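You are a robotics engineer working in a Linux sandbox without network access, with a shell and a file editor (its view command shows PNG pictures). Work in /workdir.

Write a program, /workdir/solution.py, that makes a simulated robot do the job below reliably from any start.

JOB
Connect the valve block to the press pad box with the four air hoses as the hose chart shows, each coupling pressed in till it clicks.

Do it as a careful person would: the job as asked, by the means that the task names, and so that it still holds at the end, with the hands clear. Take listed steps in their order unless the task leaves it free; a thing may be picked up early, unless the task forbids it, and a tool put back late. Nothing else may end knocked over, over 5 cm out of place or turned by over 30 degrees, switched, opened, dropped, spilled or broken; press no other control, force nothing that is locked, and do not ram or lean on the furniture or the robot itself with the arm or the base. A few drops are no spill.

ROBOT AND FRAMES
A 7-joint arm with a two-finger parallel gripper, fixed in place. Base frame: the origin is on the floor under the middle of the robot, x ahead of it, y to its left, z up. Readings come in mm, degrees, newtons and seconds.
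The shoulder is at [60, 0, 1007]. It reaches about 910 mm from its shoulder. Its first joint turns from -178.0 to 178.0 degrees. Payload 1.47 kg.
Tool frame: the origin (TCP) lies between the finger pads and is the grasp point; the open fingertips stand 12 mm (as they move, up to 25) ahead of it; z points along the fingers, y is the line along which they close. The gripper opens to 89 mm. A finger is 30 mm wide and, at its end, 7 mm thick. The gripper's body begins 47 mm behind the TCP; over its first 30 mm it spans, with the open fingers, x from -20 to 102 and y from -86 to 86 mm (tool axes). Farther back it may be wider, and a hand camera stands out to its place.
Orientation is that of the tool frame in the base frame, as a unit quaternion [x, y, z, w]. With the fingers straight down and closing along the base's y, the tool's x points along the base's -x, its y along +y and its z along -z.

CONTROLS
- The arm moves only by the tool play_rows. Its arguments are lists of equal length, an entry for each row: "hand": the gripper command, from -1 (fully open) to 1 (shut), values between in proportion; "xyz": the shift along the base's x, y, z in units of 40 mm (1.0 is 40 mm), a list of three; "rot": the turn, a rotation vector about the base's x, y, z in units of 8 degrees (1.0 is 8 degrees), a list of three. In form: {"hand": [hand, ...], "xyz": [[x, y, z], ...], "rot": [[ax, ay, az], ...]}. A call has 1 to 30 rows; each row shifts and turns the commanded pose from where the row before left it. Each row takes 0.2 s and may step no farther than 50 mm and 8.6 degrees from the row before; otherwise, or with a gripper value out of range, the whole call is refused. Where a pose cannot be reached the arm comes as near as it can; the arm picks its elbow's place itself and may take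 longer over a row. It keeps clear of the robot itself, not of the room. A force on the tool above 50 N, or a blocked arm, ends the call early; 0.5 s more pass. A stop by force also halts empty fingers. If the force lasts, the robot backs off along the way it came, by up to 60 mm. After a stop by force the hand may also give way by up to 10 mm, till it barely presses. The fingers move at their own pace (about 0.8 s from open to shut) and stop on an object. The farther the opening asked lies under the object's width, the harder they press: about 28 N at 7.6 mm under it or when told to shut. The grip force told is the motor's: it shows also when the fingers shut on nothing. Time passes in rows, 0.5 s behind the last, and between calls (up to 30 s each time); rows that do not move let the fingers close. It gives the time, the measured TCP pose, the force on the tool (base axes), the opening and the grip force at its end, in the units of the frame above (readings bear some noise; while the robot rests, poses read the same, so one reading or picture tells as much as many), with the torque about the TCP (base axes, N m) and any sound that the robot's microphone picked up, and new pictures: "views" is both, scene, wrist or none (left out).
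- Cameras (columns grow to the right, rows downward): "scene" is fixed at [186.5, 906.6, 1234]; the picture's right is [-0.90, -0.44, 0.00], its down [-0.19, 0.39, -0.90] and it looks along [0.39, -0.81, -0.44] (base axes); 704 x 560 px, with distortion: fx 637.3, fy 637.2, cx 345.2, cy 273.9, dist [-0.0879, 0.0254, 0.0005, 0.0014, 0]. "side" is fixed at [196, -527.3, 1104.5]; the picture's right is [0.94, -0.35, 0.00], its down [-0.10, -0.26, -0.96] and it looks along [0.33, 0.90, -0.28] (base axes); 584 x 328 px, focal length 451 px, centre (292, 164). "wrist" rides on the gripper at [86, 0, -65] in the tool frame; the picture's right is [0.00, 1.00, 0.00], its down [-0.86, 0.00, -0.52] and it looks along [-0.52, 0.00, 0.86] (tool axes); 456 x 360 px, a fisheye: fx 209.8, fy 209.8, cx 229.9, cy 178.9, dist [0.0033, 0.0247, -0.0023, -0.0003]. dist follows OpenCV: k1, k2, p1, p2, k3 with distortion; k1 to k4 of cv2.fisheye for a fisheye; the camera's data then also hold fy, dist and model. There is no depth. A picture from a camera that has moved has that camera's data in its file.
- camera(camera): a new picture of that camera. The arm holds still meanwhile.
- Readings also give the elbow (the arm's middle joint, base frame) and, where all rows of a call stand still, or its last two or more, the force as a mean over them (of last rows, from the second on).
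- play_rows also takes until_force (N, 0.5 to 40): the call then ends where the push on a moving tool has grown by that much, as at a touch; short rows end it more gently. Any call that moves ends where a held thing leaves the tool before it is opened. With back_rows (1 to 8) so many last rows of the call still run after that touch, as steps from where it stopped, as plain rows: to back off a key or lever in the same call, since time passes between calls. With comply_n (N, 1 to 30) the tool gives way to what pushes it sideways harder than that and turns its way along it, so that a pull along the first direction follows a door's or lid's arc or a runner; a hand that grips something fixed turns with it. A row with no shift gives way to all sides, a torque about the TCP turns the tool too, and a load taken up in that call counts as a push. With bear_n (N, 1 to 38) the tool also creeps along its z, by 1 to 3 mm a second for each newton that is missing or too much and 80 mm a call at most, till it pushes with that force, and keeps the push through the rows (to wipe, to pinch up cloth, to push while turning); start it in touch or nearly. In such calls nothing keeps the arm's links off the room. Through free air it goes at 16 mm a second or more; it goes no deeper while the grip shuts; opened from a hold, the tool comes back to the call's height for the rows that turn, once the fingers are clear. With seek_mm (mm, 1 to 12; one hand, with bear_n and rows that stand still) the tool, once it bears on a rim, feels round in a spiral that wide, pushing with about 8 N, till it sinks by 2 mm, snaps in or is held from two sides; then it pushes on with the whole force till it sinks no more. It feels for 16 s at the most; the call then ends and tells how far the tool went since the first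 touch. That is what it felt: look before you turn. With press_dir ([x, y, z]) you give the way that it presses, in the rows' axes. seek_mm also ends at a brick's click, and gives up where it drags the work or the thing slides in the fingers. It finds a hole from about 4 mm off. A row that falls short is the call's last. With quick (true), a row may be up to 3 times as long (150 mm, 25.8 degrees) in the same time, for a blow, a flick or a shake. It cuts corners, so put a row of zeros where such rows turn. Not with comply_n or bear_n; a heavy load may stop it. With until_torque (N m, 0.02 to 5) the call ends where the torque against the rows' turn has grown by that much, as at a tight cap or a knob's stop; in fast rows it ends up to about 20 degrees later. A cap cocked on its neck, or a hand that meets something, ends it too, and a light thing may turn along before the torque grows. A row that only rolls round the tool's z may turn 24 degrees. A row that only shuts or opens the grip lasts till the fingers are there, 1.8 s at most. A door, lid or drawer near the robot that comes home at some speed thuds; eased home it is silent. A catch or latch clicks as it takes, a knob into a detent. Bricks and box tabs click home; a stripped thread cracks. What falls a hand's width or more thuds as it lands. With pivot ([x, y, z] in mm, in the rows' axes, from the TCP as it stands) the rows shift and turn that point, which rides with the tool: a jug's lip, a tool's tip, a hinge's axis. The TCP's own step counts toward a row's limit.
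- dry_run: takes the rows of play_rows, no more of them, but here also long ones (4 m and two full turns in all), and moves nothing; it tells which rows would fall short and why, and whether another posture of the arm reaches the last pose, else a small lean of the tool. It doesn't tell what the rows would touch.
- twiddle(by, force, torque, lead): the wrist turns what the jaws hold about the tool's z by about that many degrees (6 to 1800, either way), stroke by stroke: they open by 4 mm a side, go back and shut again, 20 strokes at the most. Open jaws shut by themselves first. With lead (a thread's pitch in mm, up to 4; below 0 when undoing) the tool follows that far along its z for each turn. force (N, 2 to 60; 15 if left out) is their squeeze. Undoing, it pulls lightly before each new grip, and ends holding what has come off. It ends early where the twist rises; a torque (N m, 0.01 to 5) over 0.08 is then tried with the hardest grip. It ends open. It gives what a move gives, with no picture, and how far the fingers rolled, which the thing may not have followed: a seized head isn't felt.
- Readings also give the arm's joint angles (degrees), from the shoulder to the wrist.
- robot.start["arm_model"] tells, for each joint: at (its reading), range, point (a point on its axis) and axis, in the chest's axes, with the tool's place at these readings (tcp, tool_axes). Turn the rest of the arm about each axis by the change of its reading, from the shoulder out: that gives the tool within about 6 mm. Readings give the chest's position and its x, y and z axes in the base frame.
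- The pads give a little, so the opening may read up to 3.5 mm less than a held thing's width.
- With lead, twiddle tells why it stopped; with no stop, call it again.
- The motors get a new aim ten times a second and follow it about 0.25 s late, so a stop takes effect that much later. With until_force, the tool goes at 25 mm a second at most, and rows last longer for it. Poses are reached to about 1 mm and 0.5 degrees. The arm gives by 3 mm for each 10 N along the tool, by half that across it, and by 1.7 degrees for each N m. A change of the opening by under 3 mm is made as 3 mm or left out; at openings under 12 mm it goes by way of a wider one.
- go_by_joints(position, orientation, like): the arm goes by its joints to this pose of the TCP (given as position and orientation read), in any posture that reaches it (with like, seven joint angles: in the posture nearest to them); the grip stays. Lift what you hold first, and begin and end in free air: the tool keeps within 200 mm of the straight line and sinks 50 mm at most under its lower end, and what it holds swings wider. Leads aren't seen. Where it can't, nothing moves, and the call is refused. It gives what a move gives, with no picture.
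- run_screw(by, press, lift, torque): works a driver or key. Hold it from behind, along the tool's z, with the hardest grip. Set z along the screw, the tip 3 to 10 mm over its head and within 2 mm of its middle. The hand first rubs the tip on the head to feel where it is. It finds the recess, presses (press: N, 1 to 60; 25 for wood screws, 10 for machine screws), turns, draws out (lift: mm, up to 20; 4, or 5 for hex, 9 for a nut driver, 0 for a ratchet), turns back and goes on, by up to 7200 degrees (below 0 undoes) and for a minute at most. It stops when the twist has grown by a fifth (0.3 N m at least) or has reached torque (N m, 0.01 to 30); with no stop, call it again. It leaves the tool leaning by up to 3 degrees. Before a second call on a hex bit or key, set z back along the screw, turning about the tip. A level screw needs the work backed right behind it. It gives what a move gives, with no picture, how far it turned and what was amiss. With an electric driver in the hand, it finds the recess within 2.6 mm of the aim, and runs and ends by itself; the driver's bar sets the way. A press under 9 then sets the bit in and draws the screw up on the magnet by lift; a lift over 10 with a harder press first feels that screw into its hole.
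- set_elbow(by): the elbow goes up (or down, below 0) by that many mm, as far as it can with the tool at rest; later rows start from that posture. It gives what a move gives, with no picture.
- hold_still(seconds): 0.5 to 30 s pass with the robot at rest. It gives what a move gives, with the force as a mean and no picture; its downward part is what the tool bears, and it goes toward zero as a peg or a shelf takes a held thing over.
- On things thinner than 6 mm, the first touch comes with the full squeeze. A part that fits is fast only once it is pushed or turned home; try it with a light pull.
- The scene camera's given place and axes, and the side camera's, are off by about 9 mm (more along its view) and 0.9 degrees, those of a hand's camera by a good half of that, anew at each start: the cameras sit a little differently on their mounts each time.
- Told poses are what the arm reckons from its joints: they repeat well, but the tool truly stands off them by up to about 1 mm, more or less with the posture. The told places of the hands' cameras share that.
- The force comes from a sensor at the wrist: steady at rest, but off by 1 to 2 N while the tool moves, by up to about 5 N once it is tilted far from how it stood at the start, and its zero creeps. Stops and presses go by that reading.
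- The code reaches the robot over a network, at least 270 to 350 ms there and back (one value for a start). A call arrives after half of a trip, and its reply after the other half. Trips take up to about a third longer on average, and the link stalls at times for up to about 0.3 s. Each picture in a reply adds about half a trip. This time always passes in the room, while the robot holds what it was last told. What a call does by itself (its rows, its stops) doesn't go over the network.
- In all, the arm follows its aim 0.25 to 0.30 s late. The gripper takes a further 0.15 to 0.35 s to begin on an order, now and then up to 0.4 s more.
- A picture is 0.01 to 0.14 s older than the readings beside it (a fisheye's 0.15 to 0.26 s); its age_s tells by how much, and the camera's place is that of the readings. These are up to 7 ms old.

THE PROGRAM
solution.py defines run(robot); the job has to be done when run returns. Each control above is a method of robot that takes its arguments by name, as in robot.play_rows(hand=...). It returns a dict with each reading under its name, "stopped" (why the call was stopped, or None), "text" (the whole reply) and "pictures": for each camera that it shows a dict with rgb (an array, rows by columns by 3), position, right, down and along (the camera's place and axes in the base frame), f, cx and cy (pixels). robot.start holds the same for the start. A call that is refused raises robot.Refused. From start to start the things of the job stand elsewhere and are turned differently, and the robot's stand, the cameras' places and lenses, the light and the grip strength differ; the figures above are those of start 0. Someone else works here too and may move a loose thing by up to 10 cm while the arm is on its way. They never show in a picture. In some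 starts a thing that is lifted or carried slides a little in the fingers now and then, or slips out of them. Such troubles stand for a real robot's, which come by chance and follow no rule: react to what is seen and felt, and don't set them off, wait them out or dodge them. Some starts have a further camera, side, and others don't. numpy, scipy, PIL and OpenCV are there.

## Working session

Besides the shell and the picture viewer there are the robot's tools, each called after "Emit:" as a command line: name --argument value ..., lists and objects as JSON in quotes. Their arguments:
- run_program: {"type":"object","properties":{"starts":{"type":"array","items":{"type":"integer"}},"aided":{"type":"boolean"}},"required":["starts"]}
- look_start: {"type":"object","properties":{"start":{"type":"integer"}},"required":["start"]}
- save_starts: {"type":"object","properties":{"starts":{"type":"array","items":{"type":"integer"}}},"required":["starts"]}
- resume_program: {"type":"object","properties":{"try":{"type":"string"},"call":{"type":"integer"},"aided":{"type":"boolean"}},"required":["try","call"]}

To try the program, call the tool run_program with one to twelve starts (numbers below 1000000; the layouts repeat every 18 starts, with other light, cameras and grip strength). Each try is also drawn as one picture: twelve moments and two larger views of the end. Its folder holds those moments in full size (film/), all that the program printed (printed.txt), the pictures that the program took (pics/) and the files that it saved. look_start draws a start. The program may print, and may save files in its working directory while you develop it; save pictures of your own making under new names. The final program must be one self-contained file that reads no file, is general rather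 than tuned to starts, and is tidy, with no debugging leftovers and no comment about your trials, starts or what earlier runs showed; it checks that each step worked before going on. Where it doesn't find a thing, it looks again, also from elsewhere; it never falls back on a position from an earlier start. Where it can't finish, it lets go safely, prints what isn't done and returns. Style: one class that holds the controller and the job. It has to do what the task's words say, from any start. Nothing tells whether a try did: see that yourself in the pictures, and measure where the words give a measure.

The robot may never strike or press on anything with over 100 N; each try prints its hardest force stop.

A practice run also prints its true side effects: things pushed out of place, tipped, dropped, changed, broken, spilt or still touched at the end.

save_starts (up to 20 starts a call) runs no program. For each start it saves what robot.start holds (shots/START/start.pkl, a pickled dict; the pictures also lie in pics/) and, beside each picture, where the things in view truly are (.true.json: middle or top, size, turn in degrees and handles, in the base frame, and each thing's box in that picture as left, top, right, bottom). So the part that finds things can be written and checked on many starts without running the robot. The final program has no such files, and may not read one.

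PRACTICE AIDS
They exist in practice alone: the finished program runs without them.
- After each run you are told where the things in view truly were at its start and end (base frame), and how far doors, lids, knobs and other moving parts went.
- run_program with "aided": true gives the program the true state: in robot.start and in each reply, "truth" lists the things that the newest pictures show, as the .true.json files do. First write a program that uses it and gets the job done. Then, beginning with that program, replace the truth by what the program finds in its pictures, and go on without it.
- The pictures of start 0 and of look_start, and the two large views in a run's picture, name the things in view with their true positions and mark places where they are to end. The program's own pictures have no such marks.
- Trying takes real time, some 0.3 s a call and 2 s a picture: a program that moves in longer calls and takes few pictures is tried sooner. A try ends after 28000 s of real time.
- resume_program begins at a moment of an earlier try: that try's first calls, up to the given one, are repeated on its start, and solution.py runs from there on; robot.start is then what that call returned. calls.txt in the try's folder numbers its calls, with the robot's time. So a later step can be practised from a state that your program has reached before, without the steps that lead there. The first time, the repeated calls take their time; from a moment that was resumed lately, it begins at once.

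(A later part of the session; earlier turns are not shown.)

View /workdir/v/ends20.png

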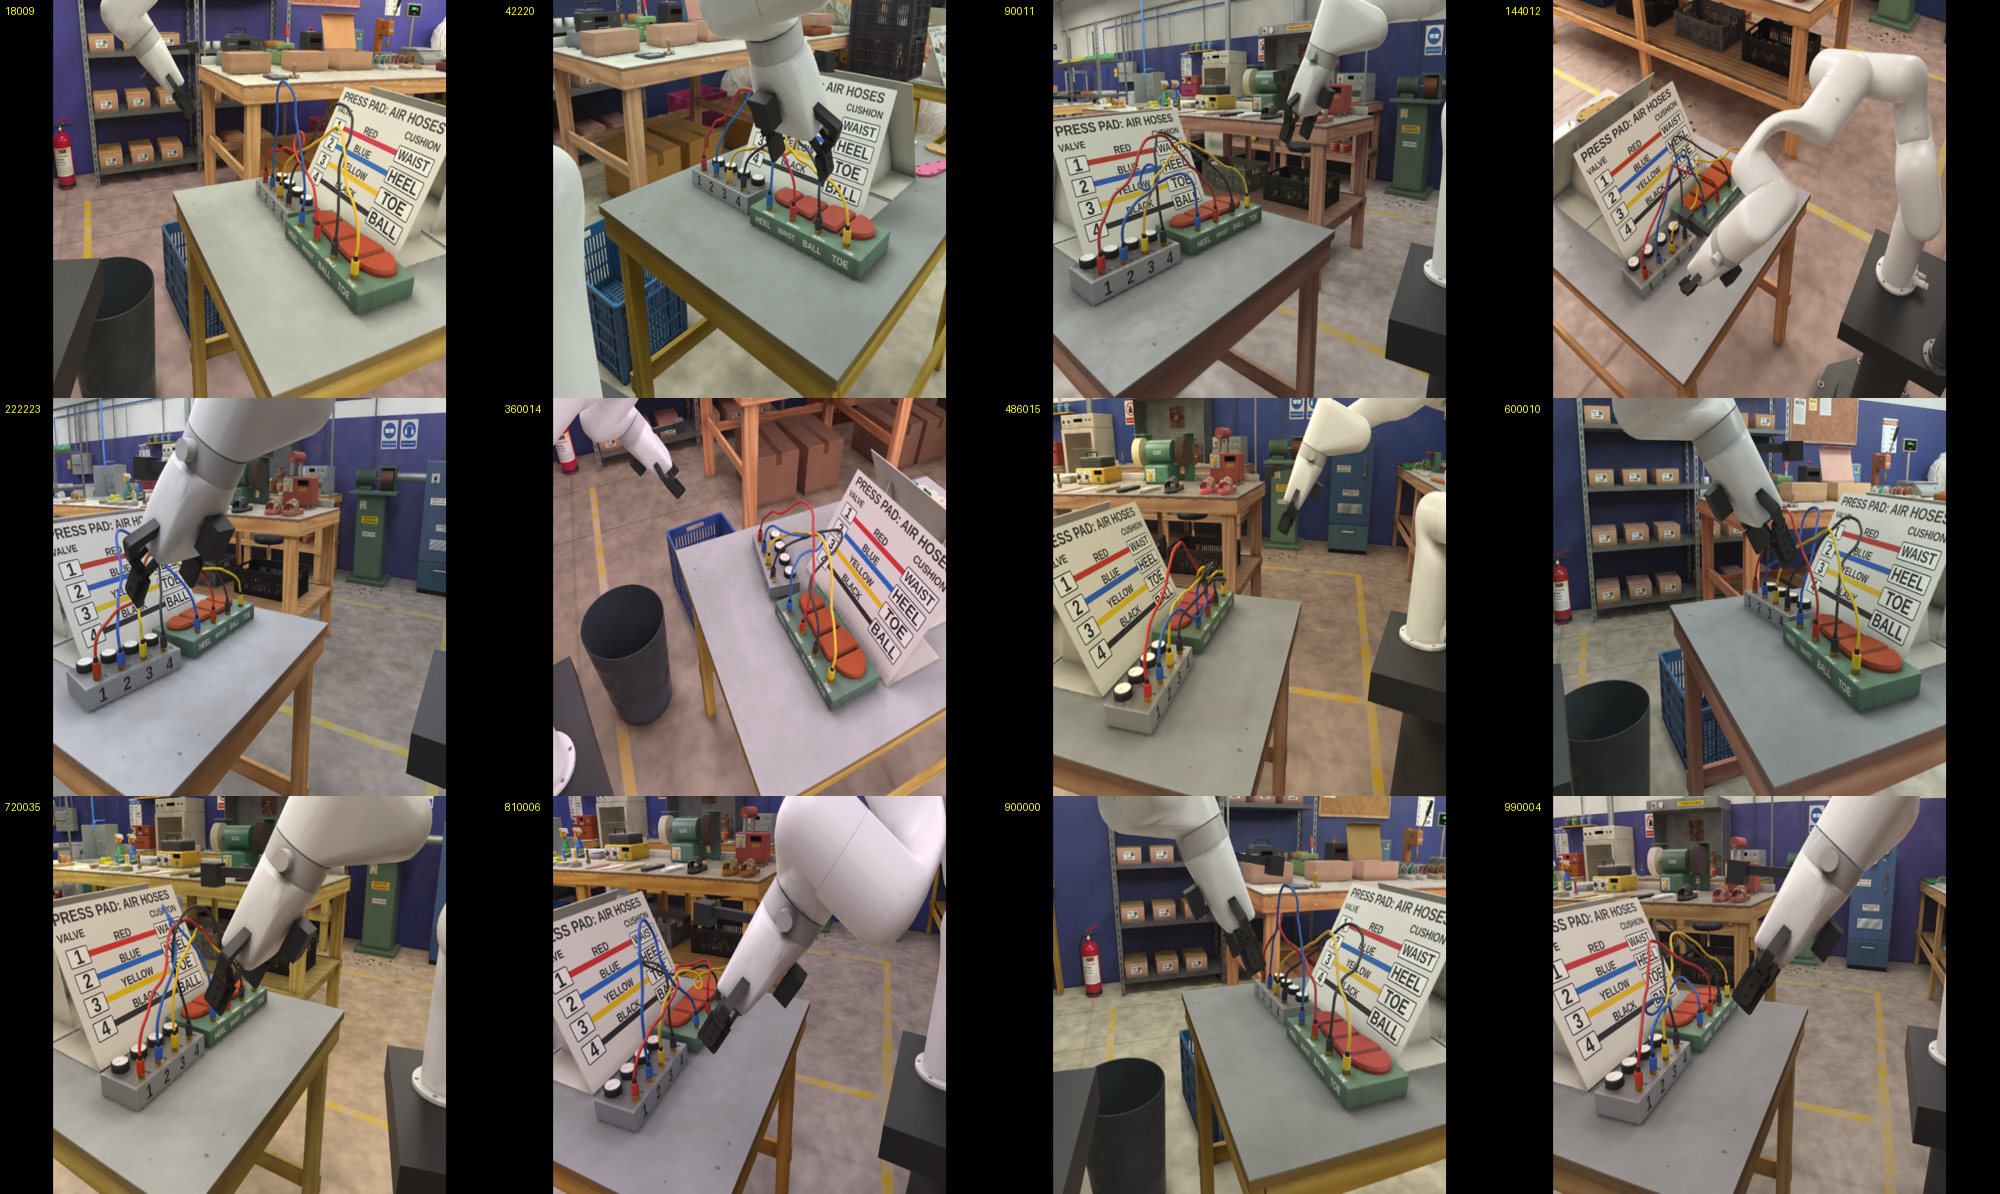

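View /workdir/runs/020_start486015/film.png

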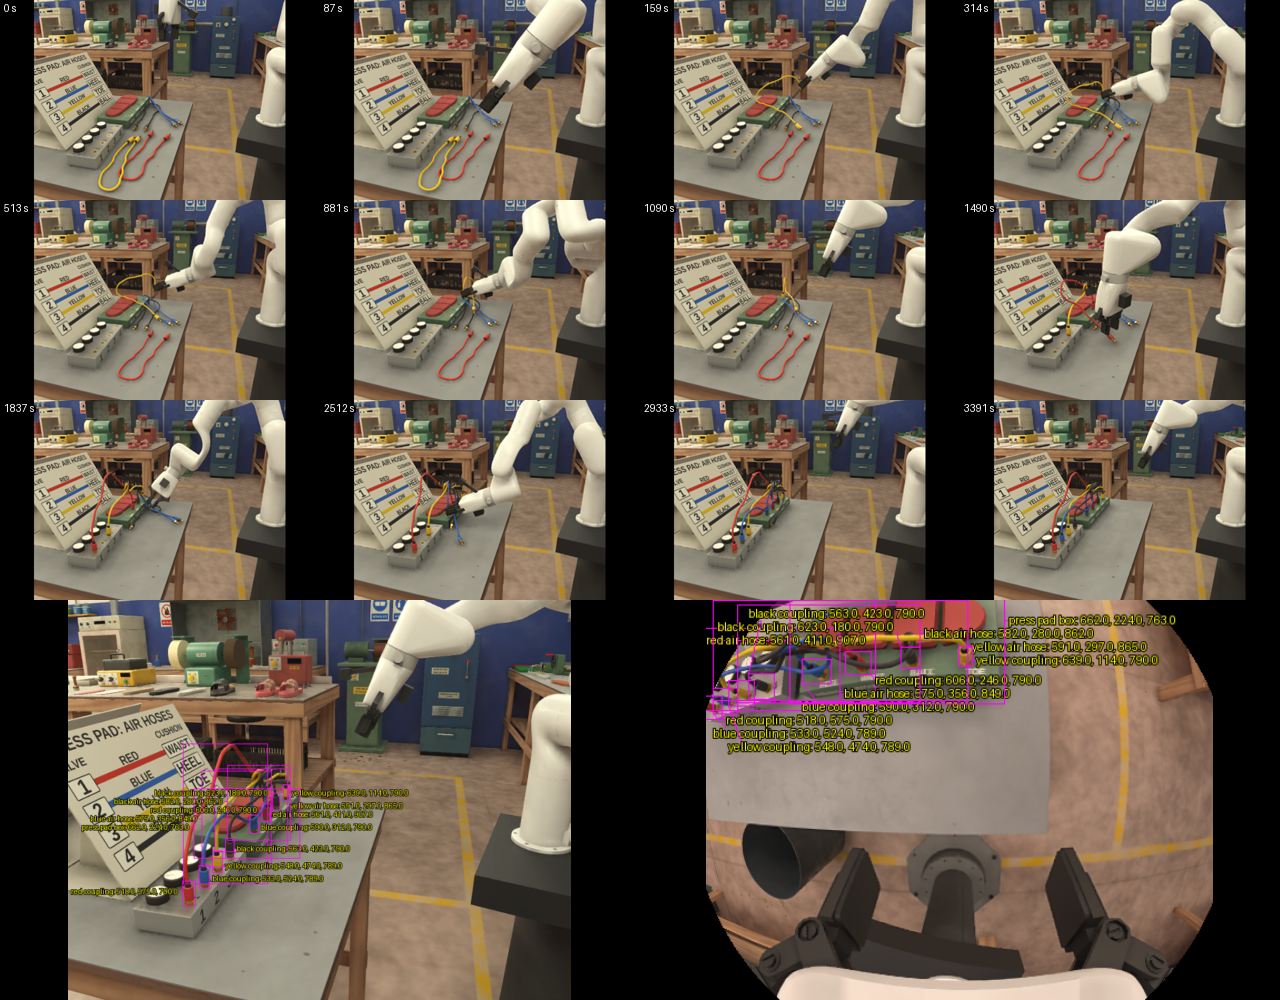

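View /workdir/runs/020_start600010/film.png

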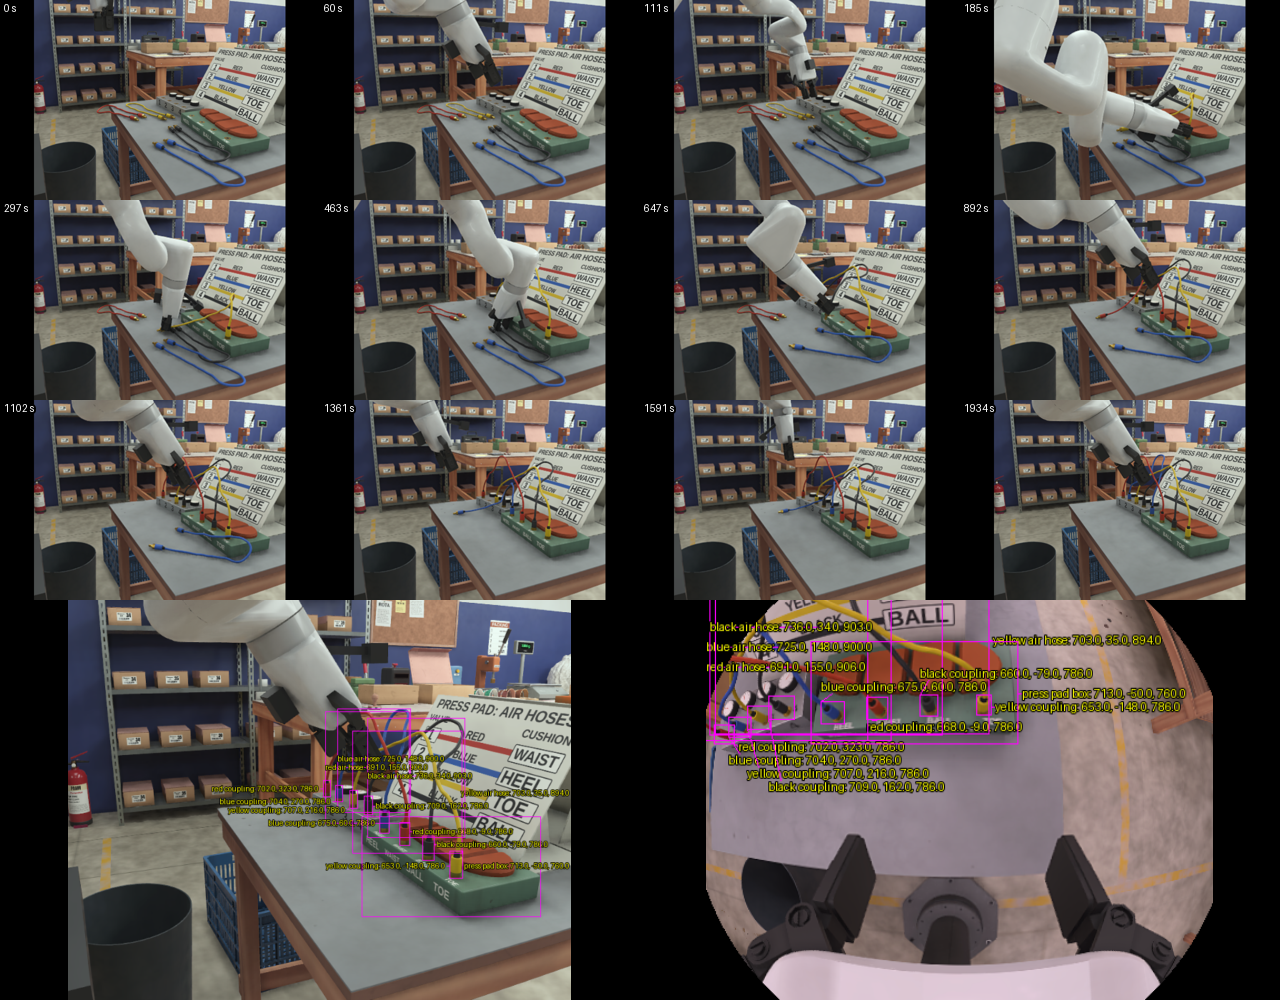

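View /workdir/runs/020_start810006/film.png

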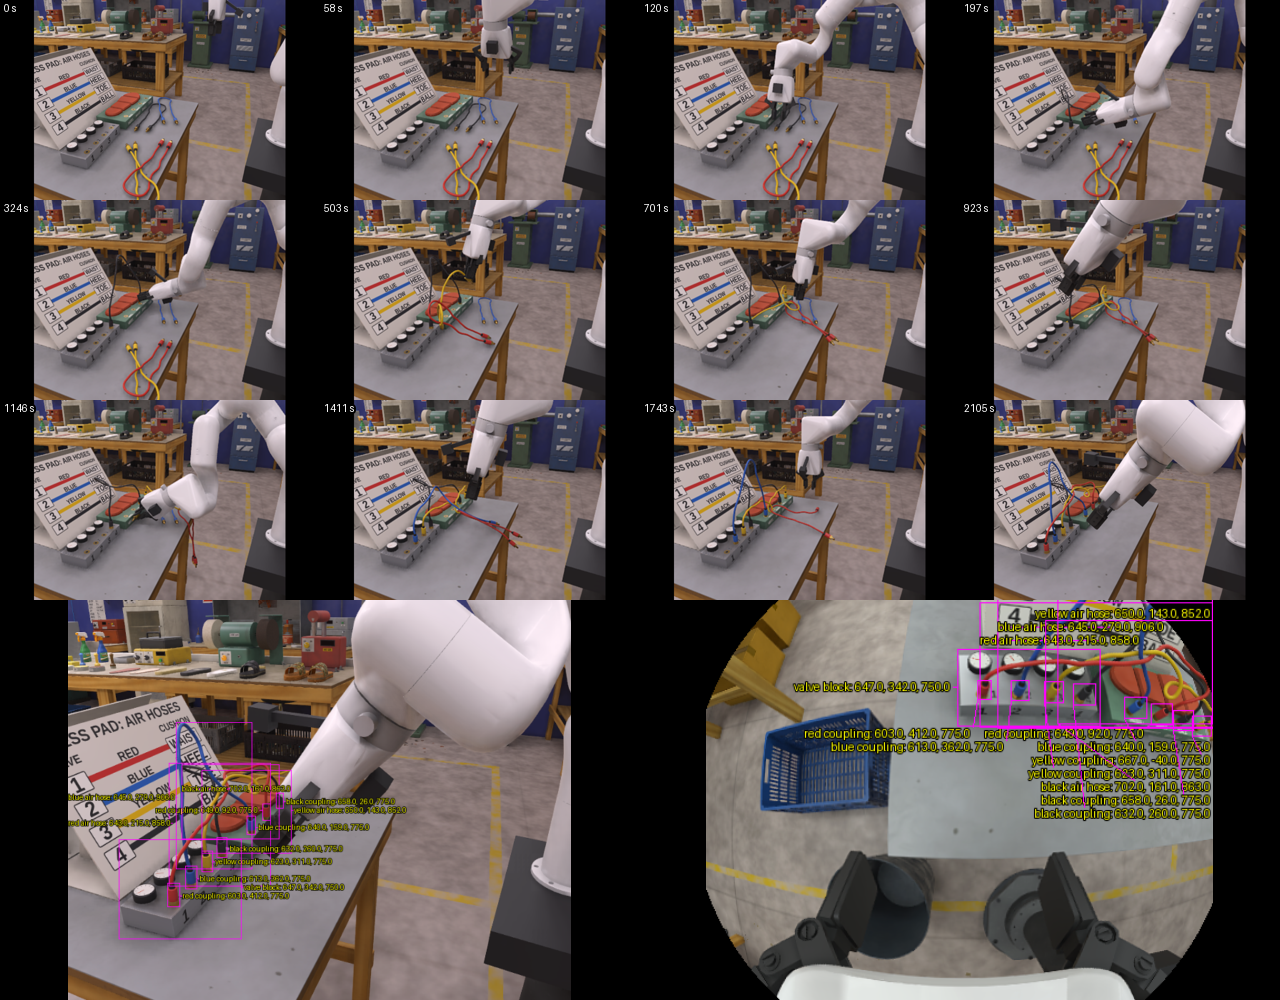

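```bash
cd /workdir && grep -B5 -A5 "left the tool" runs/018_start111/notes.txt | cut -c1-200; cut -d' ' -f4- runs/020_*/calls.txt | sort | uniq -c; cp solution.py old/final_solution.py; tail -5 solution.py
```

```text
[708|39]   bear [-0.8  0.3  3.2] [-0.4  0.6 15.3] 11.2 False
[710|39]   bear [-1.3  0.2  2.6] [ 0.   1.  23.1] 11.2 False
[714|39]   bear [-1.8  0.3  1.6] [-3.1  0.4 27.5] 10.9 False
[716|39]   bear [-3.4 -1.2 -2.1] [-4.8 -1.5 31.2] 7.5 True
[716|39]   bore [-3.4 -1.2 -2.1] [-4.8 -1.5 31.2] 7.5 True
[717|39] STOPPED stopped in row 2: the held thing left the tool; the commanded pose is now the measured one
[727|39] RESULT black BALL True
[775|43] box 1 2 [1 1 0 0] 4.0 [0. 0. 0.]
[775|43] box HEEL 3 [1 1 0 0] 4.0 [ 0.9 -1.7  0. ]
[775|43] scene 4
[775|43]   option red 0.93 [151.   5.   5.] [-0.9 -0.1 -0.3] 0.3
   1088 camera
    435 go_by_joints
   1468 hold_still
   5235 play_rows
        self.report()


def run(robot):
    HoseJob(robot).work()
```

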